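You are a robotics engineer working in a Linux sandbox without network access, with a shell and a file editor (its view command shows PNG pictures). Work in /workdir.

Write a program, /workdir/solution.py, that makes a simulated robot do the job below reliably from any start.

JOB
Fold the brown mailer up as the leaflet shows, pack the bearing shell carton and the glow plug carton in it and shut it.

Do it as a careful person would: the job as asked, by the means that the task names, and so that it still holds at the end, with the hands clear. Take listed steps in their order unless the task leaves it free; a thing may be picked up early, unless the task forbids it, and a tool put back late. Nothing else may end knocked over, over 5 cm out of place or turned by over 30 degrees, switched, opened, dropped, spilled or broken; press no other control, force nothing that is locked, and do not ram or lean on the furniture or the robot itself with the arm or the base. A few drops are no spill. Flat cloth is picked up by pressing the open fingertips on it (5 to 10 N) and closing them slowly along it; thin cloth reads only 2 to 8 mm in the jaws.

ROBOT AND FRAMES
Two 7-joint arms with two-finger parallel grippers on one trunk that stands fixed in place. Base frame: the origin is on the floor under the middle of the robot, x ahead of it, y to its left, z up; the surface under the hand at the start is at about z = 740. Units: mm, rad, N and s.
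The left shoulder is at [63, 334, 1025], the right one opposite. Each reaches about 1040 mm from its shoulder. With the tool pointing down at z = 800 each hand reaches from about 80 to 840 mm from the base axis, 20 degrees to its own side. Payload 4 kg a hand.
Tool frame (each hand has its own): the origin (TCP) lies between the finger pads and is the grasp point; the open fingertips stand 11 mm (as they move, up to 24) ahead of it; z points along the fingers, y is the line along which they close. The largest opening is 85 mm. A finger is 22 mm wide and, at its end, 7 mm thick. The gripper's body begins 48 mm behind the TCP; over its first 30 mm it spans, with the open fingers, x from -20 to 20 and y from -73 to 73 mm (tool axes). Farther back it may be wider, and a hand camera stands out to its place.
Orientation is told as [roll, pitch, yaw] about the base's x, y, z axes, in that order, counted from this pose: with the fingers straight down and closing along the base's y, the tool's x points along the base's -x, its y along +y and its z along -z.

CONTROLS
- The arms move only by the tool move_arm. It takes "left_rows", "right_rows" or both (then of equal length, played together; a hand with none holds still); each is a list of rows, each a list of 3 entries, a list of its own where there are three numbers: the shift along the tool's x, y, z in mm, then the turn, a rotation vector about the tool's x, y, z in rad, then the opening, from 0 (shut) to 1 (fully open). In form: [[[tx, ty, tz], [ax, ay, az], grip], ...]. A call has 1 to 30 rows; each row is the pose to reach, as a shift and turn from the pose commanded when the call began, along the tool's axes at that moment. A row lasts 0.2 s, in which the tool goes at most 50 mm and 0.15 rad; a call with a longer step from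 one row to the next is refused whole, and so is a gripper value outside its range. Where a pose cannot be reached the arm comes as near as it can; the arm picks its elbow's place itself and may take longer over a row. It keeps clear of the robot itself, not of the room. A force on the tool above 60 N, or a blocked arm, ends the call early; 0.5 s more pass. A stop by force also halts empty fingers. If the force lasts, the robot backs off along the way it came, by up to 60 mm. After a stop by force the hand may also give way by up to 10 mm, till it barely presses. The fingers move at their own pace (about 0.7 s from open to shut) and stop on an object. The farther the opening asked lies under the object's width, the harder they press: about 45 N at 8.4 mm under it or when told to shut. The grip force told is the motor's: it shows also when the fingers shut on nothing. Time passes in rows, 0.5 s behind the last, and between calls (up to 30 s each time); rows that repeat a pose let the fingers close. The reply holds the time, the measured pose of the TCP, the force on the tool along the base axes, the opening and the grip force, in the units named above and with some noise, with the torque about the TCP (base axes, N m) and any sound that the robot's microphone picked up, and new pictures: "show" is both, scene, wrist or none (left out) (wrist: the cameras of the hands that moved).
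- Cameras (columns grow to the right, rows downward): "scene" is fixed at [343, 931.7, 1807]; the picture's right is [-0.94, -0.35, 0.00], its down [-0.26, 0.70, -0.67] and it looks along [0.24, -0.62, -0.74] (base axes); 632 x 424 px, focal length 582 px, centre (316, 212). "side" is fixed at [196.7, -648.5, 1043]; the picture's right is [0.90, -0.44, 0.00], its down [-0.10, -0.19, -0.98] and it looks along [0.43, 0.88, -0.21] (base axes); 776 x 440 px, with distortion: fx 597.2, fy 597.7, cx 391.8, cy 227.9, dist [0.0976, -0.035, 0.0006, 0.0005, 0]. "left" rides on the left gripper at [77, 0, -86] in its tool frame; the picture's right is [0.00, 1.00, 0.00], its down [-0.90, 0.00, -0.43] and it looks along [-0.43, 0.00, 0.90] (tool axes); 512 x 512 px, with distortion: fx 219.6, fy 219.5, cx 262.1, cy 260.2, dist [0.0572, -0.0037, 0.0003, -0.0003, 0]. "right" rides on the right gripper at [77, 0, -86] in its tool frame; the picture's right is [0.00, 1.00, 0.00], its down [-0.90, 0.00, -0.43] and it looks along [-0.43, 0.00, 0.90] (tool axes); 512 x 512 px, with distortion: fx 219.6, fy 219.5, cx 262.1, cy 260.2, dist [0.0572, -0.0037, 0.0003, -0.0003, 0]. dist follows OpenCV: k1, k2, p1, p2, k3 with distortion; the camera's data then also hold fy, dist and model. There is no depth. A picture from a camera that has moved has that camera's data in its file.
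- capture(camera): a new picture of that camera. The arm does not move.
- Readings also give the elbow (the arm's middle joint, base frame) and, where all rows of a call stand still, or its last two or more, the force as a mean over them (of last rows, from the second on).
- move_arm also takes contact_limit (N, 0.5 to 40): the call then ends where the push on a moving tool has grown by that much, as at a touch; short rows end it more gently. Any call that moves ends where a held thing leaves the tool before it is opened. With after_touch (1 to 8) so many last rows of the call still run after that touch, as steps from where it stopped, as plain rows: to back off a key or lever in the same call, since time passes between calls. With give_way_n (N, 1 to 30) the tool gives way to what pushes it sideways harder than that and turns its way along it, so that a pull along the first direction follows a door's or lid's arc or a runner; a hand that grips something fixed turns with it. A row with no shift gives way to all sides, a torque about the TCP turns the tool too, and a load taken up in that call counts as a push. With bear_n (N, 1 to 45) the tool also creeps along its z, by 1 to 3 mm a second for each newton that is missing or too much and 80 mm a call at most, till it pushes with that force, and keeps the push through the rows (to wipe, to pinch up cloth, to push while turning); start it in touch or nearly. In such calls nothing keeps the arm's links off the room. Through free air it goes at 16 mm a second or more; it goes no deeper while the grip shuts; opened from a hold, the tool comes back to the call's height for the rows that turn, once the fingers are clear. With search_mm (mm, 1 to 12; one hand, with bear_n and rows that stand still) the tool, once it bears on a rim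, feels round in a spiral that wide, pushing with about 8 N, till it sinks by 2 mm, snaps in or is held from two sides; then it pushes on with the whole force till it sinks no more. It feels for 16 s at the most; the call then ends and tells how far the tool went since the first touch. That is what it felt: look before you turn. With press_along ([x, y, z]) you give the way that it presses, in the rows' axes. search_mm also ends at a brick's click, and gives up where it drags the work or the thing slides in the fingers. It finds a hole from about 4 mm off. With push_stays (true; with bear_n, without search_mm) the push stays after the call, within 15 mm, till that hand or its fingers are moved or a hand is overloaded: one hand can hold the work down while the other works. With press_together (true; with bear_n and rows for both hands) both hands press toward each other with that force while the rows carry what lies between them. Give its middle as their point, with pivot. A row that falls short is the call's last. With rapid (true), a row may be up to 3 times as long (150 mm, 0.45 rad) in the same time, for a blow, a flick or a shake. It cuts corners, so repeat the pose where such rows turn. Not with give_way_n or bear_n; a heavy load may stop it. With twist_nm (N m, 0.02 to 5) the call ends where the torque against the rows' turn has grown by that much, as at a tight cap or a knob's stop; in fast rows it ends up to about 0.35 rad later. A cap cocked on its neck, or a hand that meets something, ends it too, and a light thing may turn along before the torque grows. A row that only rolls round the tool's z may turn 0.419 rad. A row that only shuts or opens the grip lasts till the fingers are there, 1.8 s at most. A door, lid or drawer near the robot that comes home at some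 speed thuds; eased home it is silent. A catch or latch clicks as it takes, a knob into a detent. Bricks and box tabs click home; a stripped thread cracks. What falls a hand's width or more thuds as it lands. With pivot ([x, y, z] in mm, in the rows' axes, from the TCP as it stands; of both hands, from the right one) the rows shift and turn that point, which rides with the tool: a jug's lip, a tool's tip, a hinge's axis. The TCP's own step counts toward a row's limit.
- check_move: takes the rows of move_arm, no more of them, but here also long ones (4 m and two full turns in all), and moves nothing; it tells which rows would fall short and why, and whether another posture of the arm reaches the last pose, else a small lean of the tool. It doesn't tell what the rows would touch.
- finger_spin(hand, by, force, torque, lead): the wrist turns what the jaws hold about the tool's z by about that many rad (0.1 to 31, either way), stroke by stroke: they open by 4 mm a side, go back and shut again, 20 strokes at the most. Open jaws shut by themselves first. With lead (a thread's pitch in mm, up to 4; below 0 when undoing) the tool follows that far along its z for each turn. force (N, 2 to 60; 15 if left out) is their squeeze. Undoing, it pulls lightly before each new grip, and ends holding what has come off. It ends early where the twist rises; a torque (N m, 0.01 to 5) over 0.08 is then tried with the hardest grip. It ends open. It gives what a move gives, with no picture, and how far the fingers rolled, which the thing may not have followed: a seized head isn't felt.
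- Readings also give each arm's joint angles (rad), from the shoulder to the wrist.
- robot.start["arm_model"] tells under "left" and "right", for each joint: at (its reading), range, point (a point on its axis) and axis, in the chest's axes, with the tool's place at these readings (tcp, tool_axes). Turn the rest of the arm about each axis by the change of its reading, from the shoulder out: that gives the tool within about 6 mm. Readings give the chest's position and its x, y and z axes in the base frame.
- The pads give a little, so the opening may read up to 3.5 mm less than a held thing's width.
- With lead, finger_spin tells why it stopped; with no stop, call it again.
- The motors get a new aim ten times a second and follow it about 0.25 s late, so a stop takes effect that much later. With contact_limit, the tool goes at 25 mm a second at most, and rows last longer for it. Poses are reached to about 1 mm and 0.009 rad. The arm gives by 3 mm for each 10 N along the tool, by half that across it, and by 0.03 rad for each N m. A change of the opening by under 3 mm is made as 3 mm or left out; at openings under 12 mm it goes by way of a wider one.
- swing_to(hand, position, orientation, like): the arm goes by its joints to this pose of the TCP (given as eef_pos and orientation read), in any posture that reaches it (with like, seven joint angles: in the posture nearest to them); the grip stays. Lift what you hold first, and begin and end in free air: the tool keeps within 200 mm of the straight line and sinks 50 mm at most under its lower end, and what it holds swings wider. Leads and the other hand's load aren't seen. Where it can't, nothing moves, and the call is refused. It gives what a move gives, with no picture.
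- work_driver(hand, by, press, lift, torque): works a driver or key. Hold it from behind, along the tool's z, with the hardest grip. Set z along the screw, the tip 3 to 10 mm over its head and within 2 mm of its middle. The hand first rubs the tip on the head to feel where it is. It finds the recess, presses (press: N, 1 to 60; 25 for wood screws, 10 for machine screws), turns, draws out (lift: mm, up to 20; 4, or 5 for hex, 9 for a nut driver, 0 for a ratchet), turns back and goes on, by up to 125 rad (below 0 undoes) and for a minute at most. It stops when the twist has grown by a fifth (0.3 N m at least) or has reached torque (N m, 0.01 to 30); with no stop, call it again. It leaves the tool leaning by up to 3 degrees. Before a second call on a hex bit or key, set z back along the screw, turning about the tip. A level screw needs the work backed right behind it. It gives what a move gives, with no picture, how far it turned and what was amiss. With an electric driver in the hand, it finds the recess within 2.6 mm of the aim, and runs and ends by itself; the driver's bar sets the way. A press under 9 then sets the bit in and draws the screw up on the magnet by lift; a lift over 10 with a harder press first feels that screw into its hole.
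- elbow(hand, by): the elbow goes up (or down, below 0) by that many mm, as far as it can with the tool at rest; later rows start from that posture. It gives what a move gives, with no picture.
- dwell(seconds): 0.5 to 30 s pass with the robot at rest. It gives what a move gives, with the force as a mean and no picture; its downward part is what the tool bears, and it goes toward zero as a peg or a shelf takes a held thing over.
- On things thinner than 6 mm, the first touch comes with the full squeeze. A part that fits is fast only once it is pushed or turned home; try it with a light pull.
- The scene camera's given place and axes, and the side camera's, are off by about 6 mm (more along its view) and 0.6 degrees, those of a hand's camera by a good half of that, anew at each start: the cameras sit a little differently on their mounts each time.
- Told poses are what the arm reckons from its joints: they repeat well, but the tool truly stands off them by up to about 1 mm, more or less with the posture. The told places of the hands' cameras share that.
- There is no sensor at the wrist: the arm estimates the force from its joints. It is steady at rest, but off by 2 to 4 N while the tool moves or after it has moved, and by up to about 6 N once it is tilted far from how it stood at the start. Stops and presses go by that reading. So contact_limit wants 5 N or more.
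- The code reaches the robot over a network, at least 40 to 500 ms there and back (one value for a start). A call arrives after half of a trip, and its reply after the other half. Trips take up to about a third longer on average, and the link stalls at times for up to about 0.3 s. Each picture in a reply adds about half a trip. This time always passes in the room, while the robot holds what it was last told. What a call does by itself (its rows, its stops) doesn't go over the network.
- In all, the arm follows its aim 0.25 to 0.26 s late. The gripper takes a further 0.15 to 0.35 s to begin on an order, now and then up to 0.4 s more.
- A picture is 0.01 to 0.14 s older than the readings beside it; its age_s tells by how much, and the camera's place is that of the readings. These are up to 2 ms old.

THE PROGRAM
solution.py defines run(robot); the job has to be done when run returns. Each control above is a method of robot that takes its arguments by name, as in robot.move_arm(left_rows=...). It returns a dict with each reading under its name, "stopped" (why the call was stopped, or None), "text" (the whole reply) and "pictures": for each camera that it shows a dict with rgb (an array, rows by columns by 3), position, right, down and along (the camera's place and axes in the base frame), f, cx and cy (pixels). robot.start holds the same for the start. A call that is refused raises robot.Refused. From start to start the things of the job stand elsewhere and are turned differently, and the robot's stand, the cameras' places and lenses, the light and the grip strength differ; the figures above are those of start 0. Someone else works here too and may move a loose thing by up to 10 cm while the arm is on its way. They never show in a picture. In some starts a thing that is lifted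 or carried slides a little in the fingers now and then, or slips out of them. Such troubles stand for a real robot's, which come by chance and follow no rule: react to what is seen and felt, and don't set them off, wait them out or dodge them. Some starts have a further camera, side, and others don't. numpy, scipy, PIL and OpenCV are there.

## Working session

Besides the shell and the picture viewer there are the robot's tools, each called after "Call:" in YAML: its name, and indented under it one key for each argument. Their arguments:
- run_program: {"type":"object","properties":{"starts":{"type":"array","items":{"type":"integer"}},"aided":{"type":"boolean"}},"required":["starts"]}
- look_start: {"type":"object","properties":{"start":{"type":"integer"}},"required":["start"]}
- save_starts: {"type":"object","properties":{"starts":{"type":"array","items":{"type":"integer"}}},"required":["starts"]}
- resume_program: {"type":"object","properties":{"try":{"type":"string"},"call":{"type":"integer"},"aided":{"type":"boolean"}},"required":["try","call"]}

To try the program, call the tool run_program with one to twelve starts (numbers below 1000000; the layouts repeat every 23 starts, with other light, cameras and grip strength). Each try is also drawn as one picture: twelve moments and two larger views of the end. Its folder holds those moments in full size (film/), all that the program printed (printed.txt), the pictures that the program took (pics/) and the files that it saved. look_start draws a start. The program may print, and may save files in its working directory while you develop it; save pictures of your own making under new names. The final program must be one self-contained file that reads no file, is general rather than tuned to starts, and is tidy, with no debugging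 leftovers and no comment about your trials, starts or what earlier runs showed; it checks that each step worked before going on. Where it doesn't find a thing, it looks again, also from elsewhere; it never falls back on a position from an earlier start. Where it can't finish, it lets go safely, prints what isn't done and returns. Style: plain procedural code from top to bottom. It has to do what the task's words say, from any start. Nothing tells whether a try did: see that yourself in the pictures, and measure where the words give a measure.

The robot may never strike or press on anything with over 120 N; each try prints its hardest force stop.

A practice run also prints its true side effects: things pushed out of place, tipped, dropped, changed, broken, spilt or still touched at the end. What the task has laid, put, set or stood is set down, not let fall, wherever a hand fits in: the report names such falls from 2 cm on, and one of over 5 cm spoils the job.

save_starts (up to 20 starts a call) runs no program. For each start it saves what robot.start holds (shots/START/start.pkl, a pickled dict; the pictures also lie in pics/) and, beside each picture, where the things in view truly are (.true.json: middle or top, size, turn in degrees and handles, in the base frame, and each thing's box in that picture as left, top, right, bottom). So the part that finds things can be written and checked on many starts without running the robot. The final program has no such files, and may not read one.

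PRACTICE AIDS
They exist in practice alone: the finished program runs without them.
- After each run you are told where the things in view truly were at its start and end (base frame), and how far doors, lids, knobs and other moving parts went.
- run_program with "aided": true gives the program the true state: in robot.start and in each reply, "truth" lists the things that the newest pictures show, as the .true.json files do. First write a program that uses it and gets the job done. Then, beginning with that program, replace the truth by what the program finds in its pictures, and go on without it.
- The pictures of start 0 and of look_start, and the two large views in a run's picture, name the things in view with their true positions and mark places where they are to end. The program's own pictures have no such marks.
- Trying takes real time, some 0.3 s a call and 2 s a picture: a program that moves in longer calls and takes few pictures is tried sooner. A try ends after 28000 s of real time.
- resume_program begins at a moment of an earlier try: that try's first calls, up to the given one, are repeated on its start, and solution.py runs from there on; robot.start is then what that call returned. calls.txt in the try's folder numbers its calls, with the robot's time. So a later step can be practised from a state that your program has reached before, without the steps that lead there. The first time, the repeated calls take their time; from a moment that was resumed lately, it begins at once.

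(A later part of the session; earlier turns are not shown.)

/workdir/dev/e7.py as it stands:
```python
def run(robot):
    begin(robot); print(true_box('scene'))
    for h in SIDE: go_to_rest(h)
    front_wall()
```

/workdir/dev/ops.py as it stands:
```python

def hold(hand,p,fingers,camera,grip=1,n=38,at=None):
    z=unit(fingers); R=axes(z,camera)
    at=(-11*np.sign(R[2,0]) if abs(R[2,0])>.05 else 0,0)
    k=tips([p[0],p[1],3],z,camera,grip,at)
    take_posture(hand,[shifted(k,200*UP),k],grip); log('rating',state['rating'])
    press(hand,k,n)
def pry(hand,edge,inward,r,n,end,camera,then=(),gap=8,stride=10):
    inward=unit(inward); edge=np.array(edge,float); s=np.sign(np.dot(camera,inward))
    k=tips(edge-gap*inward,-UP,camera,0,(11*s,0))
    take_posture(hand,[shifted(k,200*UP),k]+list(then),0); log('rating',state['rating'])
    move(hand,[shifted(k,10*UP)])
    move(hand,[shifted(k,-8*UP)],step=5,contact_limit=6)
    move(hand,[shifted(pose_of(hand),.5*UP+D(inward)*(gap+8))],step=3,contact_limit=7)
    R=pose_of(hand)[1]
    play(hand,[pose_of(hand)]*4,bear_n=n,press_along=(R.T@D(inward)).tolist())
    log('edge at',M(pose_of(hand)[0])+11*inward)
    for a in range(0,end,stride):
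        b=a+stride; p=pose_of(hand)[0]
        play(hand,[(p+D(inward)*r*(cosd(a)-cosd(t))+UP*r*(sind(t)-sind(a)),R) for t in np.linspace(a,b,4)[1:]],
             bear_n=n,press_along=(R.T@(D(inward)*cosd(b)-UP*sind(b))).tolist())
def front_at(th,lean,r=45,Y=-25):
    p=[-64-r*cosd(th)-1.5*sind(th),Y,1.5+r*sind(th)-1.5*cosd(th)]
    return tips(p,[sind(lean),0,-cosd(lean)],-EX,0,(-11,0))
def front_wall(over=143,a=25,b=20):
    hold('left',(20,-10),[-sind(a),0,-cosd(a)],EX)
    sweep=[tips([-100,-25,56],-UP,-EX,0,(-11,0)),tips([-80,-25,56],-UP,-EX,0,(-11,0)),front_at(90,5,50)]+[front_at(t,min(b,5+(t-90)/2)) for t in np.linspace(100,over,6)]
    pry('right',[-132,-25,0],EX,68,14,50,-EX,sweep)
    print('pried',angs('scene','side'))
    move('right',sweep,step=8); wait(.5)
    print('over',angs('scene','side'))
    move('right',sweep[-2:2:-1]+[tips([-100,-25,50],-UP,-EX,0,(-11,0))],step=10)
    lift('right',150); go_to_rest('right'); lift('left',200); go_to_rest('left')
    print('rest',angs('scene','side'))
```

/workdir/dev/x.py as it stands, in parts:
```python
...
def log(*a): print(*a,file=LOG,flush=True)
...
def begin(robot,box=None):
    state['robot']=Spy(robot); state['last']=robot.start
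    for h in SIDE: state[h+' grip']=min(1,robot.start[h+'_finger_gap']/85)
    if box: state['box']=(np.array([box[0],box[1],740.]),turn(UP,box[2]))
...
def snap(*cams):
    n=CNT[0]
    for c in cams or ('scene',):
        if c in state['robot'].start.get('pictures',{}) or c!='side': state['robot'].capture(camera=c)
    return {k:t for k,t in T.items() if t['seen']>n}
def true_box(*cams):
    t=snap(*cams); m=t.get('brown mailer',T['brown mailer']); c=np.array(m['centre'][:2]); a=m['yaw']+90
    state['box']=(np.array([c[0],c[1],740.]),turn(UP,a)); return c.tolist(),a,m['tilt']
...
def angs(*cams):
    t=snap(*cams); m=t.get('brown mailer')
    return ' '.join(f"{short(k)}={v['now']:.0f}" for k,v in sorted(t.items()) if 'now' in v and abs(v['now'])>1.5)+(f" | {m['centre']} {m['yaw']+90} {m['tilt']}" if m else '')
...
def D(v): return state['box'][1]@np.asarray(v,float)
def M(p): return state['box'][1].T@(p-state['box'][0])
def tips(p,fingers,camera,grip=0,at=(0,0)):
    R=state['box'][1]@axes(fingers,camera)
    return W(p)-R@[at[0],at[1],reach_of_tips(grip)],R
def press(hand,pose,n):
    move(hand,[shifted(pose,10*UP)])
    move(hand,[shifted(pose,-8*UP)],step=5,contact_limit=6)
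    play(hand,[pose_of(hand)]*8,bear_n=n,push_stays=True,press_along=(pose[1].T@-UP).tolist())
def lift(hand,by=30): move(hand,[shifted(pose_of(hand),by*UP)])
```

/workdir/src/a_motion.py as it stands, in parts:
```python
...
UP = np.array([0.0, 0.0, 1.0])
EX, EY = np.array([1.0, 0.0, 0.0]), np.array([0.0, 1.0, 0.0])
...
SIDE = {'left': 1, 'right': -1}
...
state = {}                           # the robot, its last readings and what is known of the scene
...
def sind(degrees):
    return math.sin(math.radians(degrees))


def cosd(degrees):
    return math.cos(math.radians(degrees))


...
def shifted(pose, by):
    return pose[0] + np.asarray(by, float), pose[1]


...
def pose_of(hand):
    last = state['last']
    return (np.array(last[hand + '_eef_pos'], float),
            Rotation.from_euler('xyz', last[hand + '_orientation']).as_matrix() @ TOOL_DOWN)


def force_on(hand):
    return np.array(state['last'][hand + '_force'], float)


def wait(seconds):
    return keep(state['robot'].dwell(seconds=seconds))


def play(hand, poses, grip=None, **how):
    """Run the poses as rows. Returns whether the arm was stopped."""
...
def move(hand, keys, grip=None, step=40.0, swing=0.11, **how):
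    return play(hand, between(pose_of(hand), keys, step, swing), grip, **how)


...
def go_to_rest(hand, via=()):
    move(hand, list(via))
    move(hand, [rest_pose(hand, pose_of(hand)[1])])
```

Call:
run_program:
  starts: [14,16,37]
  aided: true

```text
start 14: the program ran to its end; ended at 57 s after 32 calls; force stops 0; side effects: none; picture: runs/015_start14/film.png
truly, at the start (base frame, mm): brown mailer middle [458.0, 59.0, 741.0], turned -81.0 degrees; bearing shell carton middle [620.0, -166.0, 750.0], turned -162.0 degrees; brown mailer inside top [462.0, 60.0, 743.0], turned -81.0 degrees; glow plug carton middle [434.0, 416.0, 751.0], turned 26.0 degrees; brown mailer right inner wall middle [490.0, -150.0, 741.0], turned to 0.0 degrees (shut 90.0, open 0.0); brown mailer right wall top middle [484.0, -114.0, 741.0], turned to 0.0 degrees (shut 90.0, open 0.0); brown mailer right outer wall middle [479.0, -77.0, 741.0], turned to 0.0 degrees (shut 90.0, open 0.0); brown mailer right back ear middle [573.0, -54.0, 741.0], turned to 0.0 degrees (shut 90.0, open 0.0); brown mailer right front ear middle [382.0, -83.0, 741.0], turned to -0.0 degrees (shut 90.0, open 0.0); brown mailer left inner wall middle [427.0, 268.0, 741.0], turned to 0.0 degrees (shut 90.0, open 0.0); brown mailer left wall top middle [432.0, 232.0, 741.0], turned to 0.0 degrees (shut 90.0, open 0.0); brown mailer left outer wall middle [438.0, 195.0, 741.0], turned to 0.0 degrees (shut 90.0, open 0.0); brown mailer left back ear middle [535.0, 201.0, 741.0], turned to 0.0 degrees (shut 90.0, open 0.0); brown mailer right lid wing middle [669.0, -28.0, 741.0], turned to 0.0 degrees (shut 90.0, open 0.0); brown mailer left front ear middle [344.0, 172.0, 741.0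], turned to -0.0 degrees (shut 90.0, open 0.0); brown mailer back wall middle [556.0, 74.0, 741.0], turned to -0.0 degrees (shut 90.0, open 0.0)
truly, at the end (base frame, mm): brown mailer middle [463.0, 59.0, 742.0], turned -81.0 degrees; bearing shell carton middle [620.0, -166.0, 750.0], turned -162.0 degrees; brown mailer inside top [467.0, 60.0, 743.0], turned -81.0 degrees; glow plug carton middle [434.0, 416.0, 751.0], turned 26.0 degrees; brown mailer right inner wall middle [496.0, -150.0, 742.0], turned to 0.0 degrees (shut 90.0, open 0.0); brown mailer left front ear middle [347.0, 171.0, 742.0], turned to 0.1 degrees (shut 90.0, open 0.0); brown mailer right wall top middle [490.0, -113.0, 742.0], turned to 0.0 degrees (shut 90.0, open 0.0); brown mailer left inner wall middle [430.0, 269.0, 742.0], turned to 0.0 degrees (shut 90.0, open 0.0); brown mailer right front ear middle [388.0, -83.0, 742.0], turned to 0.0 degrees (shut 90.0, open 0.0); brown mailer left wall top middle [435.0, 232.0, 742.0], turned to 0.0 degrees (shut 90.0, open 0.0); brown mailer left outer wall middle [441.0, 195.0, 742.0], turned to 0.0 degrees (shut 90.0, open 0.0); brown mailer right outer wall middle [485.0, -76.0, 742.0], turned to 0.0 degrees (shut 90.0, open 0.0)
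truly, parts that move: brown mailer right inner wall turns from 90 (shut) to 0 (open) degrees: 0 at the start, 0 to 0 on the way, 0 at the end; brown mailer right wall top turns from 90 (shut) to 0 (open) degrees: 0 at the start, 0 to 0 on the way, 0 at the end; brown mailer right outer wall turns from 90 (shut) to 0 (open) degrees: 0 at the start, 0 to 0.1 on the way, 0 at the end; brown mailer right back ear turns from 90 (shut) to 0 (open) degrees: 0 at the start, 0 to 0 on the way, 0 at the end; brown mailer right front ear turns from 90 (shut) to 0 (open) degrees: -0 at the start, -0 to -0 on the way, 0 at the end; brown mailer left inner wall turns from 90 (shut) to 0 (open) degrees: 0 at the start, 0 to 0 on the way, 0 at the end; brown mailer left wall top turns from 90 (shut) to 0 (open) degrees: 0 at the start, 0 to 0 on the way, 0 at the end; brown mailer left outer wall turns from 90 (shut) to 0 (open) degrees: 0 at the start, 0 to 0.1 on the way, 0 at the end
([458.0, 59.0], 9.0, 0)
pried  | [464.0, 59.0, 741.0] 9.0 0
over  | [464.0, 59.0, 741.0] 9.0 0
rest  | [463.0, 59.0, 742.0] 9.0 0

start 16: the program ran to its end; ended at 71 s after 32 calls; force stops 0; side effects: none; picture: runs/015_start16/film.png
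truly, at the start (base frame, mm): brown mailer middle [460.0, 72.0, 741.0], turned -83.0 degrees; bearing shell carton middle [412.0, -279.0, 750.0], turned -42.0 degrees; brown mailer inside top [464.0, 73.0, 743.0], turned -83.0 degrees; glow plug carton middle [649.0, 287.0, 751.0], turned 33.0 degrees; brown mailer right inner wall middle [484.0, -138.0, 741.0], turned to 0.0 degrees (shut 90.0, open 0.0); brown mailer right wall top middle [480.0, -101.0, 741.0], turned to 0.0 degrees (shut 90.0, open 0.0); brown mailer right outer wall middle [476.0, -64.0, 741.0], turned to 0.0 degrees (shut 90.0, open 0.0); brown mailer left wall top middle [440.0, 246.0, 741.0], turned to 0.0 degrees (shut 90.0, open 0.0); brown mailer left inner wall middle [436.0, 283.0, 741.0], turned to 0.0 degrees (shut 90.0, open 0.0); brown mailer left outer wall middle [444.0, 209.0, 741.0], turned to 0.0 degrees (shut 90.0, open 0.0); brown mailer right back ear middle [571.0, -45.0, 741.0], turned to 0.0 degrees (shut 90.0, open 0.0); brown mailer left back ear middle [541.0, 211.0, 741.0], turned to 0.0 degrees (shut 90.0, open 0.0); brown mailer right front ear middle [379.0, -67.0, 741.0], turned to -0.0 degrees (shut 90.0, open 0.0); brown mailer left front ear middle [349.0, 189.0, 741.0], turned to -0.0 degrees (shut 90.0, open 0.0); brown mailer left lid wing middle [641.0, 211.0, 741.0], turned to 0.0 degrees (shut 90.0, open 0.0); brown mailer right lid wing middle [667.0, -22.0, 741.0], turned to 0.0 degrees (shut 90.0, open 0.0)
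truly, at the end (base frame, mm): brown mailer middle [464.0, 72.0, 742.0], turned -83.0 degrees; bearing shell carton middle [412.0, -279.0, 750.0], turned -42.0 degrees; brown mailer inside top [468.0, 72.0, 743.0], turned -83.0 degrees; glow plug carton middle [649.0, 287.0, 751.0], turned 33.0 degrees; brown mailer right inner wall middle [489.0, -138.0, 742.0], turned to -0.0 degrees (shut 90.0, open 0.0); brown mailer left front ear middle [352.0, 188.0, 742.0], turned to 0.1 degrees (shut 90.0, open 0.0); brown mailer right wall top middle [485.0, -102.0, 742.0], turned to 0.0 degrees (shut 90.0, open 0.0); brown mailer left inner wall middle [438.0, 282.0, 742.0], turned to -0.0 degrees (shut 90.0, open 0.0); brown mailer left wall top middle [443.0, 246.0, 742.0], turned to -0.0 degrees (shut 90.0, open 0.0); brown mailer right front ear middle [383.0, -68.0, 742.0], turned to 0.0 degrees (shut 90.0, open 0.0); brown mailer left outer wall middle [447.0, 208.0, 742.0], turned to 0.2 degrees (shut 90.0, open 0.0); brown mailer right outer wall middle [480.0, -65.0, 742.0], turned to 0.0 degrees (shut 90.0, open 0.0); brown mailer front wall middle [367.0, 60.0, 742.0], turned to 0.5 degrees (shut 90.0, open 0.0)
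truly, parts that move: brown mailer right inner wall turns from 90 (shut) to 0 (open) degrees: 0 at the start, 0 to 0 on the way, -0 at the end; brown mailer right wall top turns from 90 (shut) to 0 (open) degrees: 0 at the start, 0 to 0 on the way, 0 at the end; brown mailer right outer wall turns from 90 (shut) to 0 (open) degrees: 0 at the start, 0 to 0.1 on the way, 0 at the end; brown mailer left wall top turns from 90 (shut) to 0 (open) degrees: 0 at the start, 0 to 0 on the way, -0 at the end; brown mailer left inner wall turns from 90 (shut) to 0 (open) degrees: 0 at the start, 0 to 0 on the way, -0 at the end; brown mailer left outer wall turns from 90 (shut) to 0 (open) degrees: 0 at the start, 0 to 0.2 on the way, 0.2 at the end; brown mailer right back ear turns from 90 (shut) to 0 (open) degrees: 0 at the start, 0 to 0 on the way, 0 at the end; brown mailer left back ear turns from 90 (shut) to 0 (open) degrees: 0 at the start, 0 to 0.1 on the way, 0.1 at the end
([460.0, 72.0], 7.0, 0)
pried  | [465.0, 72.0, 741.0] 7.0 0
over  | [465.0, 71.0, 741.0] 7.0 0
rest  | [464.0, 72.0, 742.0] 7.0 0

start 37: the program ran to its end; ended at 62 s after 32 calls; force stops 0; side effects: none; picture: runs/015_start37/film.png
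truly, at the start (base frame, mm): brown mailer middle [458.0, 59.0, 741.0], turned -81.0 degrees; bearing shell carton middle [620.0, -166.0, 750.0], turned -162.0 degrees; brown mailer inside top [462.0, 60.0, 743.0], turned -81.0 degrees; glow plug carton middle [434.0, 417.0, 751.0], turned 26.0 degrees; brown mailer left inner wall middle [427.0, 269.0, 741.0], turned to 0.0 degrees (shut 90.0, open 0.0); brown mailer left wall top middle [432.0, 232.0, 741.0], turned to 0.0 degrees (shut 90.0, open 0.0); brown mailer right back ear middle [573.0, -54.0, 741.0], turned to 0.0 degrees (shut 90.0, open 0.0); brown mailer right wall top middle [484.0, -114.0, 741.0], turned to 0.0 degrees (shut 90.0, open 0.0); brown mailer right outer wall middle [479.0, -77.0, 741.0], turned to 0.0 degrees (shut 90.0, open 0.0); brown mailer left back ear middle [535.0, 201.0, 741.0], turned to 0.0 degrees (shut 90.0, open 0.0); brown mailer right inner wall middle [490.0, -150.0, 741.0], turned to 0.0 degrees (shut 90.0, open 0.0); brown mailer left outer wall middle [438.0, 195.0, 741.0], turned to 0.0 degrees (shut 90.0, open 0.0); brown mailer left lid wing middle [634.0, 204.0, 741.0], turned to 0.0 degrees (shut 90.0, open 0.0); brown mailer right lid wing middle [669.0, -28.0, 741.0], turned to 0.0 degrees (shut 90.0, open 0.0); brown mailer right front ear middle [382.0, -82.0, 741.0], turned to -0.0 degrees (shut 90.0, open 0.0); brown mailer back wall middle [556.0, 74.0, 741.0], turned to -0.0 degrees (shut 90.0, open 0.0)
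truly, at the end (base frame, mm): brown mailer middle [462.0, 59.0, 742.0], turned -81.0 degrees; bearing shell carton middle [620.0, -166.0, 750.0], turned -162.0 degrees; brown mailer inside top [466.0, 59.0, 743.0], turned -81.0 degrees; glow plug carton middle [434.0, 417.0, 751.0], turned 26.0 degrees; brown mailer right inner wall middle [496.0, -150.0, 742.0], turned to -0.0 degrees (shut 90.0, open 0.0); brown mailer left front ear middle [347.0, 171.0, 742.0], turned to 0.1 degrees (shut 90.0, open 0.0); brown mailer right wall top middle [490.0, -114.0, 742.0], turned to -0.0 degrees (shut 90.0, open 0.0); brown mailer left inner wall middle [429.0, 268.0, 742.0], turned to -0.0 degrees (shut 90.0, open 0.0); brown mailer right front ear middle [387.0, -84.0, 742.0], turned to 0.0 degrees (shut 90.0, open 0.0); brown mailer left wall top middle [435.0, 231.0, 742.0], turned to -0.0 degrees (shut 90.0, open 0.0); brown mailer left outer wall middle [441.0, 194.0, 742.0], turned to 0.2 degrees (shut 90.0, open 0.0); brown mailer right outer wall middle [484.0, -77.0, 742.0], turned to 0.0 degrees (shut 90.0, open 0.0)
truly, parts that move: brown mailer left inner wall turns from 90 (shut) to 0 (open) degrees: 0 at the start, 0 to 0 on the way, -0 at the end; brown mailer left wall top turns from 90 (shut) to 0 (open) degrees: 0 at the start, 0 to 0 on the way, -0 at the end; brown mailer right back ear turns from 90 (shut) to 0 (open) degrees: 0 at the start, 0 to 0 on the way, 0 at the end; brown mailer right wall top turns from 90 (shut) to 0 (open) degrees: 0 at the start, 0 to 0 on the way, -0 at the end; brown mailer right outer wall turns from 90 (shut) to 0 (open) degrees: 0 at the start, 0 to 0.1 on the way, 0 at the end; brown mailer left back ear turns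 from 90 (shut) to 0 (open) degrees: 0 at the start, 0 to 0.1 on the way, 0.1 at the end; brown mailer right inner wall turns from 90 (shut) to 0 (open) degrees: 0 at the start, 0 to 0 on the way, -0 at the end; brown mailer left outer wall turns from 90 (shut) to 0 (open) degrees: 0 at the start, 0 to 0.3 on the way, 0.2 at the end
([458.0, 59.0], 9.0, 0)
pried  | [463.0, 58.0, 741.0] 9.0 0
over  | [463.0, 58.0, 741.0] 9.0 0
rest  | [462.0, 59.0, 742.0] 9.0 0
```

```bash
cd /workdir && cat > lg <<'E'
#!/bin/bash
# lg run from to
python - "$@" <<'P'
import sys,re,glob
f=sorted(glob.glob(f'/workdir/runs/{sys.argv[1]}*/log.txt'))[0]; a=int(sys.argv[2]); b=int(sys.argv[3]); on=False; out=''
for l in open(f):
    l=l.rstrip()
    if l.startswith('#'):
        n=int(l[1:].split()[0]); on=a<=n<=b and 'capture' not in l
        if on:
            l=re.sub(r"'press_along': \[[^\]]*\]|'like': \[[^\]]*\]|move_arm |t=\S+ |['{}]|_rows|the force on the tool changed.*",'',l); out+='\n'+l[:150]
    elif on: out+=' '+(l.strip() if len(sys.argv)>4 else re.sub(r' q \[.*','',l.strip()))
print(out)
P
E
chmod +x lg; ./lg 015_start14 4 22
```

```text
#4 swing_to hand: left,  l tip [-154.6, 247.1, 370.2] F [-0.8, -0.9, -0.3] gap 85.1
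#5 left: 9 l tip [9.7, -9.1, 207.0] F [-2.0, -0.2, 0.1] gap 85.1 rating 0.36774699899676067
#6 left: 5 l tip [9.9, -9.2, 17.5] F [-0.4, -1.5, 0.0] gap 85.1
#7 left: 4, contact_limit: 6 stopped in row 4 (left hand):  l tip [10.4, -10.0, 7.2] F [-0.5, -0.8, 0.9] gap 85.1
#8 left: 8, bear_n: 38, push_stays: True,  l tip [9.9, -11.0, 6.2] F [-8.2, 5.2, 37.2] gap 86.1
#9 swing_to hand: right,  r tip [-114.2, -345.3, 340.3] F [-0.8, -1.1, -1.6] gap 85.1
#10 right: 9 r tip [-150.5, -26.7, 199.1] F [-0.7, -0.6, 0.1] gap 0.0 rating 0.23330653620884226
#11 right: 5 r tip [-151.8, -25.1, 9.6] F [0.3, 0.6, -0.4] gap 0.0
#12 right: 4, contact_limit: 6 stopped in row 4 (right hand):  r tip [-150.9, -24.9, -0.6] F [-0.5, 0.2, 0.2] gap 0.0
#13 right: 6, contact_limit: 7 stopped in row 6 (right hand):  r tip [-142.0, -25.1, -0.4] F [-0.3, -0.2, -1.1] gap 0.0
#14 right: 4, bear_n: 14,  r tip [-139.2, -25.2, -0.2] F [-11.4, -2.4, 2.1] gap 0.0 edge at [-127.84993304  -25.18920593   24.        ]
#15 right: 3, bear_n: 14,  r tip [-127.6, -25.4, 11.0] F [-0.1, 0.6, -0.1] gap 0.0
#16 right: 3, bear_n: 14,  r tip [-108.9, -24.8, 16.4] F [-1.4, -1.3, -1.1] gap 0.0
#17 right: 3, bear_n: 14,  r tip [-88.8, -24.8, 18.9] F [-1.5, -2.1, -0.9] gap 0.0
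#18 right: 3, bear_n: 14,  r tip [-68.9, -25.2, 18.1] F [-1.5, -0.6, -0.3] gap 0.0
#19 right: 3, bear_n: 14,  r tip [-51.4, -25.4, 14.6] F [-0.7, -0.4, -0.8] gap 0.0
#22 right: 22 r tip [-39.4, -24.4, 25.9] F [-1.4, 0.6, 0.1] gap 0.0
```

```bash
cd /workdir && cat > dev/e8.py <<'E'
def both():
    wait(.6); return [(M(pose_of(h)[0]).round(1).tolist(),(state['box'][1].T@force_on(h)).round(1).tolist()) for h in SIDE]
def run(robot):
    begin(robot,(458,59,9))
    print(both())
    move('right',[shifted(pose_of('right'),.5*UP+D(EX)*7)],step=2)
    print(both())
    for k in range(7):
        move('right',[shifted(pose_of('right'),D(EX)*1.2)])
        print(both())
    print(angs('scene','side'))
E
./mk dev/ops.py dev/e8.py
```

```text
ok
```

Call:
resume_program:
  try: "015_start14"
  call: 12
  aided: true

```text
start 14: the program ran to its end; ended at 47 s after 18 calls; force stops 0; side effects: spares is still touched; spares front is still touched; picture: runs/016_start14/film.png
truly, at the start (base frame, mm): brown mailer middle [458.0, 59.0, 741.0], turned -81.0 degrees; bearing shell carton middle [620.0, -166.0, 750.0], turned -162.0 degrees; brown mailer inside top [462.0, 60.0, 743.0], turned -81.0 degrees; glow plug carton middle [434.0, 416.0, 751.0], turned 26.0 degrees; brown mailer right inner wall middle [490.0, -150.0, 741.0], turned to 0.0 degrees (shut 90.0, open 0.0); brown mailer right wall top middle [484.0, -114.0, 741.0], turned to 0.0 degrees (shut 90.0, open 0.0); brown mailer right outer wall middle [479.0, -77.0, 741.0], turned to 0.0 degrees (shut 90.0, open 0.0); brown mailer right back ear middle [573.0, -54.0, 741.0], turned to 0.0 degrees (shut 90.0, open 0.0); brown mailer right front ear middle [382.0, -83.0, 741.0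], turned to -0.0 degrees (shut 90.0, open 0.0); brown mailer left inner wall middle [427.0, 268.0, 741.0], turned to 0.0 degrees (shut 90.0, open 0.0); brown mailer left wall top middle [432.0, 232.0, 741.0], turned to 0.0 degrees (shut 90.0, open 0.0); brown mailer left outer wall middle [438.0, 195.0, 741.0], turned to 0.0 degrees (shut 90.0, open 0.0); brown mailer left back ear middle [535.0, 201.0, 741.0], turned to 0.0 degrees (shut 90.0, open 0.0); brown mailer right lid wing middle [669.0, -28.0, 741.0], turned to 0.0 degrees (shut 90.0, open 0.0); brown mailer left front ear middle [344.0, 172.0, 741.0], turned to -0.0 degrees (shut 90.0, open 0.0); brown mailer back wall middle [556.0, 74.0, 741.0], turned to -0.0 degrees (shut 90.0, open 0.0)
truly, at the end (base frame, mm): brown mailer middle [461.0, 59.0, 741.0], turned -81.0 degrees; bearing shell carton middle [620.0, -166.0, 750.0], turned -162.0 degrees; brown mailer inside top [465.0, 59.0, 743.0], turned -81.0 degrees; glow plug carton middle [434.0, 416.0, 751.0], turned 26.0 degrees; brown mailer front wall middle [364.0, 44.0, 741.0], turned to -0.0 degrees (shut 90.0, open 0.0); brown mailer back wall middle [558.0, 74.0, 741.0], turned to 0.0 degrees (shut 90.0, open 0.0); brown mailer right front ear middle [385.0, -83.0, 742.0], turned to 0.0 degrees (shut 90.0, open 0.0); brown mailer right outer wall middle [481.0, -77.0, 742.0], turned to 0.0 degrees (shut 90.0, open 0.0); brown mailer right back ear middle [576.0, -54.0, 742.0], turned to 0.0 degrees (shut 90.0, open 0.0); brown mailer left outer wall middle [440.0, 195.0, 742.0], turned to 0.0 degrees (shut 90.0, open 0.0); brown mailer left front ear middle [345.0, 171.0, 742.0], turned to 0.0 degrees (shut 90.0, open 0.0); brown mailer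 left back ear middle [537.0, 201.0, 742.0], turned to 0.0 degrees (shut 90.0, open 0.0); brown mailer right wall top middle [487.0, -114.0, 742.0], turned to -0.0 degrees (shut 90.0, open 0.0); brown mailer lid middle [653.0, 88.0, 742.0], turned to -0.0 degrees (shut 90.0, open 0.0); brown mailer left wall top middle [434.0, 232.0, 742.0], turned to 0.0 degrees (shut 90.0, open 0.0); brown mailer right inner wall middle [493.0, -150.0, 742.0], turned to -0.0 degrees (shut 90.0, open 0.0)
truly, parts that move: brown mailer right inner wall turns from 90 (shut) to 0 (open) degrees: 0 at the start, 0 to 0 on the way, -0 at the end; brown mailer right wall top turns from 90 (shut) to 0 (open) degrees: 0 at the start, 0 to 0 on the way, -0 at the end; brown mailer right outer wall turns from 90 (shut) to 0 (open) degrees: 0 at the start, 0 to 0 on the way, 0 at the end; brown mailer right back ear turns from 90 (shut) to 0 (open) degrees: 0 at the start, 0 to 0 on the way, 0 at the end; brown mailer right front ear turns from 90 (shut) to 0 (open) degrees: -0 at the start, -0 to -0 on the way, 0 at the end; brown mailer left inner wall turns from 90 (shut) to 0 (open) degrees: 0 at the start, 0 to 0 on the way, 0 at the end; brown mailer left wall top turns from 90 (shut) to 0 (open) degrees: 0 at the start, 0 to 0 on the way, 0 at the end; brown mailer left outer wall turns from 90 (shut) to 0 (open) degrees: 0 at the start, 0 to 0 on the way, 0 at the end
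[([14.9, -11.2, 16.2], [-8.0, 4.9, 37.0]), ([-150.7, -25.3, 23.8], [-0.6, 0.1, -0.1])]
[([14.9, -11.3, 16.2], [-7.9, 4.8, 36.9]), ([-144.1, -25.3, 24.3], [-1.4, -0.7, -1.3])]
[([15.0, -11.3, 16.2], [-7.8, 4.8, 36.9]), ([-142.3, -24.8, 23.9], [-1.0, -0.3, -1.0])]
[([15.0, -11.3, 16.2], [-7.7, 4.8, 36.8]), ([-142.3, -25.1, 24.1], [-2.3, 0.1, -1.0])]
[([15.0, -11.3, 16.2], [-7.5, 4.6, 36.7]), ([-142.1, -25.1, 24.1], [-6.2, -0.3, 0.0])]
[([15.1, -11.4, 16.2], [-7.4, 4.5, 36.5]), ([-142.0, -25.2, 24.1], [-7.8, 0.2, 0.3])]
[([15.1, -11.4, 16.1], [-6.5, 4.5, 36.5]), ([-141.9, -25.2, 24.1], [-8.4, -1.0, 0.9])]
[([16.0, -12.3, 16.0], [-5.1, 3.2, 37.2]), ([-140.3, -25.5, 23.9], [-8.4, 0.2, 1.5])]
[([16.1, -12.3, 16.0], [-5.0, 3.2, 37.1]), ([-140.2, -25.5, 23.9], [-9.5, -0.9, 2.5])]
 | [461.0, 59.0, 741.0] 9.0 0
```

```bash
cd /workdir && python - <<'E'
s=open('dev/x.py').read()
a=s.index('def press('); b=s.index('def lift(')
s=s[:a]+'''def press(hand,pose,n,drag=(0,0,0)):
    move(hand,[shifted(pose,10*UP)])
    move(hand,[shifted(pose,-8*UP)],step=5,contact_limit=6)
    p=pose_of(hand)
    play(hand,[p]*5+[shifted(p,D(drag)*k/5) for k in (1,2,3,4,5,5,5)],bear_n=n,push_stays=True,press_along=(pose[1].T@-UP).tolist())
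'''+s[b:]
open('dev/x.py','w').write(s)
s=open('dev/ops.py').read()
s=s.replace("grip=1,n=38,at=None):","grip=1,n=38,drag=(0,0,0)):").replace("press(hand,k,n)","press(hand,k,n,drag)")
s=s.replace("hold('left',(20,-10),[-sind(a),0,-cosd(a)],EX)","hold('left',(20,-15),[-sind(a),0,-cosd(a)],EX,drag=-8*EX)")
s=s.replace("EX,68,14,50","EX,68,10,50")
s=s.replace("    move(hand,[shifted(pose_of(hand),.5*UP","    n-=force_on(hand)@D(inward)\n    move(hand,[shifted(pose_of(hand),.5*UP")
s=s.replace("np.linspace(a,b,4)[1:]]","np.linspace(a,b,8 if a==0 else 4)[1:]]")
open('dev/ops.py','w').write(s)
E
./mk dev/ops.py dev/e7.py
```

```text
ok
```

Call:
run_program:
  starts: [14]
  aided: true

```text
start 14: the program ran to its end; ended at 59 s after 32 calls; force stops 0; side effects: none; picture: runs/017_start14/film.png
truly, at the start (base frame, mm): brown mailer middle [458.0, 59.0, 741.0], turned -81.0 degrees; bearing shell carton middle [620.0, -166.0, 750.0], turned -162.0 degrees; brown mailer inside top [462.0, 60.0, 743.0], turned -81.0 degrees; glow plug carton middle [434.0, 416.0, 751.0], turned 26.0 degrees; brown mailer right inner wall middle [490.0, -150.0, 741.0], turned to 0.0 degrees (shut 90.0, open 0.0); brown mailer right wall top middle [484.0, -114.0, 741.0], turned to 0.0 degrees (shut 90.0, open 0.0); brown mailer right outer wall middle [479.0, -77.0, 741.0], turned to 0.0 degrees (shut 90.0, open 0.0); brown mailer right back ear middle [573.0, -54.0, 741.0], turned to 0.0 degrees (shut 90.0, open 0.0); brown mailer right front ear middle [382.0, -83.0, 741.0], turned to -0.0 degrees (shut 90.0, open 0.0); brown mailer left inner wall middle [427.0, 268.0, 741.0], turned to 0.0 degrees (shut 90.0, open 0.0); brown mailer left wall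 top middle [432.0, 232.0, 741.0], turned to 0.0 degrees (shut 90.0, open 0.0); brown mailer left outer wall middle [438.0, 195.0, 741.0], turned to 0.0 degrees (shut 90.0, open 0.0); brown mailer left back ear middle [535.0, 201.0, 741.0], turned to 0.0 degrees (shut 90.0, open 0.0); brown mailer right lid wing middle [669.0, -28.0, 741.0], turned to 0.0 degrees (shut 90.0, open 0.0); brown mailer left front ear middle [344.0, 172.0, 741.0], turned to -0.0 degrees (shut 90.0, open 0.0); brown mailer back wall middle [556.0, 74.0, 741.0], turned to -0.0 degrees (shut 90.0, open 0.0)
truly, at the end (base frame, mm): brown mailer middle [457.0, 59.0, 742.0], turned -81.0 degrees; bearing shell carton middle [620.0, -166.0, 750.0], turned -162.0 degrees; brown mailer inside top [461.0, 59.0, 743.0], turned -81.0 degrees; glow plug carton middle [434.0, 416.0, 751.0], turned 26.0 degrees; brown mailer right inner wall middle [488.0, -150.0, 742.0], turned to -0.0 degrees (shut 90.0, open 0.0); brown mailer left front ear middle [342.0, 172.0, 742.0], turned to 0.0 degrees (shut 90.0, open 0.0); brown mailer right wall top middle [483.0, -114.0, 742.0], turned to -0.0 degrees (shut 90.0, open 0.0); brown mailer left inner wall middle [425.0, 268.0, 742.0], turned to -0.0 degrees (shut 90.0, open 0.0); brown mailer right front ear middle [380.0, -83.0, 742.0], turned to 0.0 degrees (shut 90.0, open 0.0); brown mailer left wall top middle [431.0, 232.0, 742.0], turned to -0.0 degrees (shut 90.0, open 0.0); brown mailer right outer wall middle [477.0, -77.0, 742.0], turned to 0.0 degrees (shut 90.0, open 0.0); brown mailer left outer wall middle [436.0, 195.0, 742.0], turned to 0.0 degrees (shut 90.0, open 0.0)
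truly, parts that move: brown mailer right inner wall turns from 90 (shut) to 0 (open) degrees: 0 at the start, 0 to 0 on the way, -0 at the end; brown mailer right wall top turns from 90 (shut) to 0 (open) degrees: 0 at the start, 0 to 0 on the way, -0 at the end; brown mailer right outer wall turns from 90 (shut) to 0 (open) degrees: 0 at the start, 0 to 0 on the way, 0 at the end; brown mailer right back ear turns from 90 (shut) to 0 (open) degrees: 0 at the start, 0 to 0 on the way, 0 at the end; brown mailer right front ear turns from 90 (shut) to 0 (open) degrees: -0 at the start, -0 to -0 on the way, 0 at the end; brown mailer left inner wall turns from 90 (shut) to 0 (open) degrees: 0 at the start, 0 to 0 on the way, -0 at the end; brown mailer left wall top turns from 90 (shut) to 0 (open) degrees: 0 at the start, 0 to 0 on the way, -0 at the end; brown mailer left outer wall turns from 90 (shut) to 0 (open) degrees: 0 at the start, 0 to 0 on the way, 0 at the end
([458.0, 59.0], 9.0, 0)
pried  | [459.0, 59.0, 741.0] 9.0 0
over  | [458.0, 59.0, 741.0] 9.0 0
rest  | [457.0, 59.0, 742.0] 9.0 0
```

```bash
cd /workdir && ./lg 017 7 26
```

```text
#7 left: 4, contact_limit: 6 stopped in row 4 (left hand):  l tip [9.8, -14.6, 7.3] F [-0.9, -1.1, 1.6] gap 85.1
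#8 left: 12, bear_n: 38, push_stays: True,  l tip [9.7, -15.5, 6.2] F [2.3, 4.8, 37.2] gap 86.1
#9 swing_to hand: right,  r tip [-114.0, -345.4, 340.1] F [0.8, -0.3, -1.6] gap 85.1
#10 right: 9 r tip [-150.4, -25.8, 199.3] F [-0.3, -1.5, -0.1] gap 0.0 rating 0.23330653620884226
#11 right: 5 r tip [-151.2, -25.3, 9.9] F [0.1, 0.6, 0.2] gap 0.0
#12 right: 4, contact_limit: 6 stopped in row 4 (right hand):  r tip [-151.1, -25.3, -0.8] F [-0.1, -0.5, 0.4] gap 0.0
#13 right: 6, contact_limit: 7 stopped in row 6 (right hand):  r tip [-142.9, -25.4, -0.8] F [-0.6, -0.9, -1.4] gap 0.0
#14 right: 4, bear_n: np.float64(10.078217232520116),  r tip [-142.8, -25.5, -0.5] F [-9.5, -0.6, 1.2] gap 0.0 edge at [-131.4319898   -25.43183597   23.7       ]
#15 right: 7, bear_n: np.float64(10.078217232520116),  r tip [-142.0, -25.4, 8.7] F [-11.3, -0.5, -2.5] gap 0.0
#16 right: 3, bear_n: np.float64(10.078217232520116),  r tip [-130.8, -25.1, 22.6] F [0.4, -0.2, -1.6] gap 0.0
#17 right: 3, bear_n: np.float64(10.078217232520116),  r tip [-114.8, -25.0, 26.6] F [0.0, 0.0, -1.2] gap 0.0
#18 right: 3, bear_n: np.float64(10.078217232520116),  r tip [-98.4, -25.9, 28.1] F [-2.7, 0.8, -0.3] gap 0.0
#19 right: 3, bear_n: np.float64(10.078217232520116),  r tip [-84.9, -25.8, 30.6] F [-0.4, -1.2, -0.4] gap 0.0
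#22 right: 17 r tip [-39.3, -24.3, 26.3] F [-1.5, 0.0, -0.2] gap 0.0
#23 dwell seconds: 0.5 l tip [9.6, -15.9, 6.2] F [2.4, 4.1, 36.8] gap 86.1 r tip [-40.1, -24.0, 26.0] F [-1.2, 0.4, -0.2] gap 0.0
#26 right: 9 r tip [-111.1, -24.8, 50.3] F [-1.6, -1.3, -2.0] gap 0.0
```

```bash
cd /workdir && python - <<'E'
s=open('dev/x.py').read()
a=s.index('def press('); b=s.index('def lift(')
s=s[:a]+'''def press(hand,pose,n,drag=(0,0,0)):
    move(hand,[shifted(pose,10*UP)])
    move(hand,[shifted(pose,-8*UP)],step=5,contact_limit=6)
    f0=force_on(hand); how=dict(bear_n=n+f0[2],push_stays=True,press_along=(pose[1].T@-UP).tolist())
    play(hand,[pose_of(hand)]*7,**how)
    for k in range(3):
        miss=D(drag)+force_on(hand)-f0; miss[2]=0
        if np.linalg.norm(miss)<2.5: break
        p=pose_of(hand); play(hand,[shifted(p,miss/2*k/4) for k in (1,2,3,4,4)],**how)
'''+s[b:]
open('dev/x.py','w').write(s)
s=open('dev/ops.py').read()
s=s.replace("drag=-8*EX","drag=-11*EX").replace("n=38","n=40").replace("EX,68,10,50","EX,68,20,50")
open('dev/ops.py','w').write(s)
E
cat > dev/e9.py <<'E'
def fw():
    for c in ('right','scene','side','left'):
        t=snap(c)
        if 'front wall' in t: return t['front wall']['now']
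def run(robot):
    begin(robot); print(true_box('scene'))
    for h in SIDE: go_to_rest(h)
    a=25;b=20;over=143
    hold('left',(20,-15),[-sind(a),0,-cosd(a)],EX,drag=-11*EX)
    sweep=[tips([-100,-25,56],-UP,-EX,0,(-11,0)),tips([-80,-25,56],-UP,-EX,0,(-11,0)),front_at(90,5,50)]+[front_at(t,min(b,5+(t-90)/2)) for t in np.linspace(100,over,6)]
    pry('right',[-132,-25,0],EX,68,20,40,-EX,sweep)
    th=fw(); print('pried',th); rad=D(EX*cosd(th)-UP*sind(th)); tan=D(EX*sind(th)+UP*cosd(th)); out=[]
    for k in range(14):
        wait(.5); f=force_on('right'); out.append((round(-f@rad,1),round(-f@tan,1)))
        if -f@rad<3: break
        move('right',[shifted(pose_of('right'),-rad*.7)])
    print(' '.join('%s/%s'%o for o in out),'->',fw())
    move('right',[tips([-150,-25,50],-UP,-EX,0,(-11,0))]); print('free',fw())
    move('right',[tips([-160,-25,3],[.5,0,-1],-EX,0,(11,0)),tips([-125,-25,8],[.5,0,-1],-EX,0,(-11,0))]+[front_at(t,25,55) for t in (20,35,50,70)]+sweep[2:],step=8); wait(.5)
    print('over',fw(),(state['box'][1].T@force_on('right')).round(1))
    move('right',sweep[-2:2:-1]+[tips([-100,-25,50],-UP,-EX,0,(-11,0))],step=10)
    print('rest',fw())
    lift('right',150); lift('left',200)
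E
./mk dev/ops.py dev/e9.py
```

```text
ok
```

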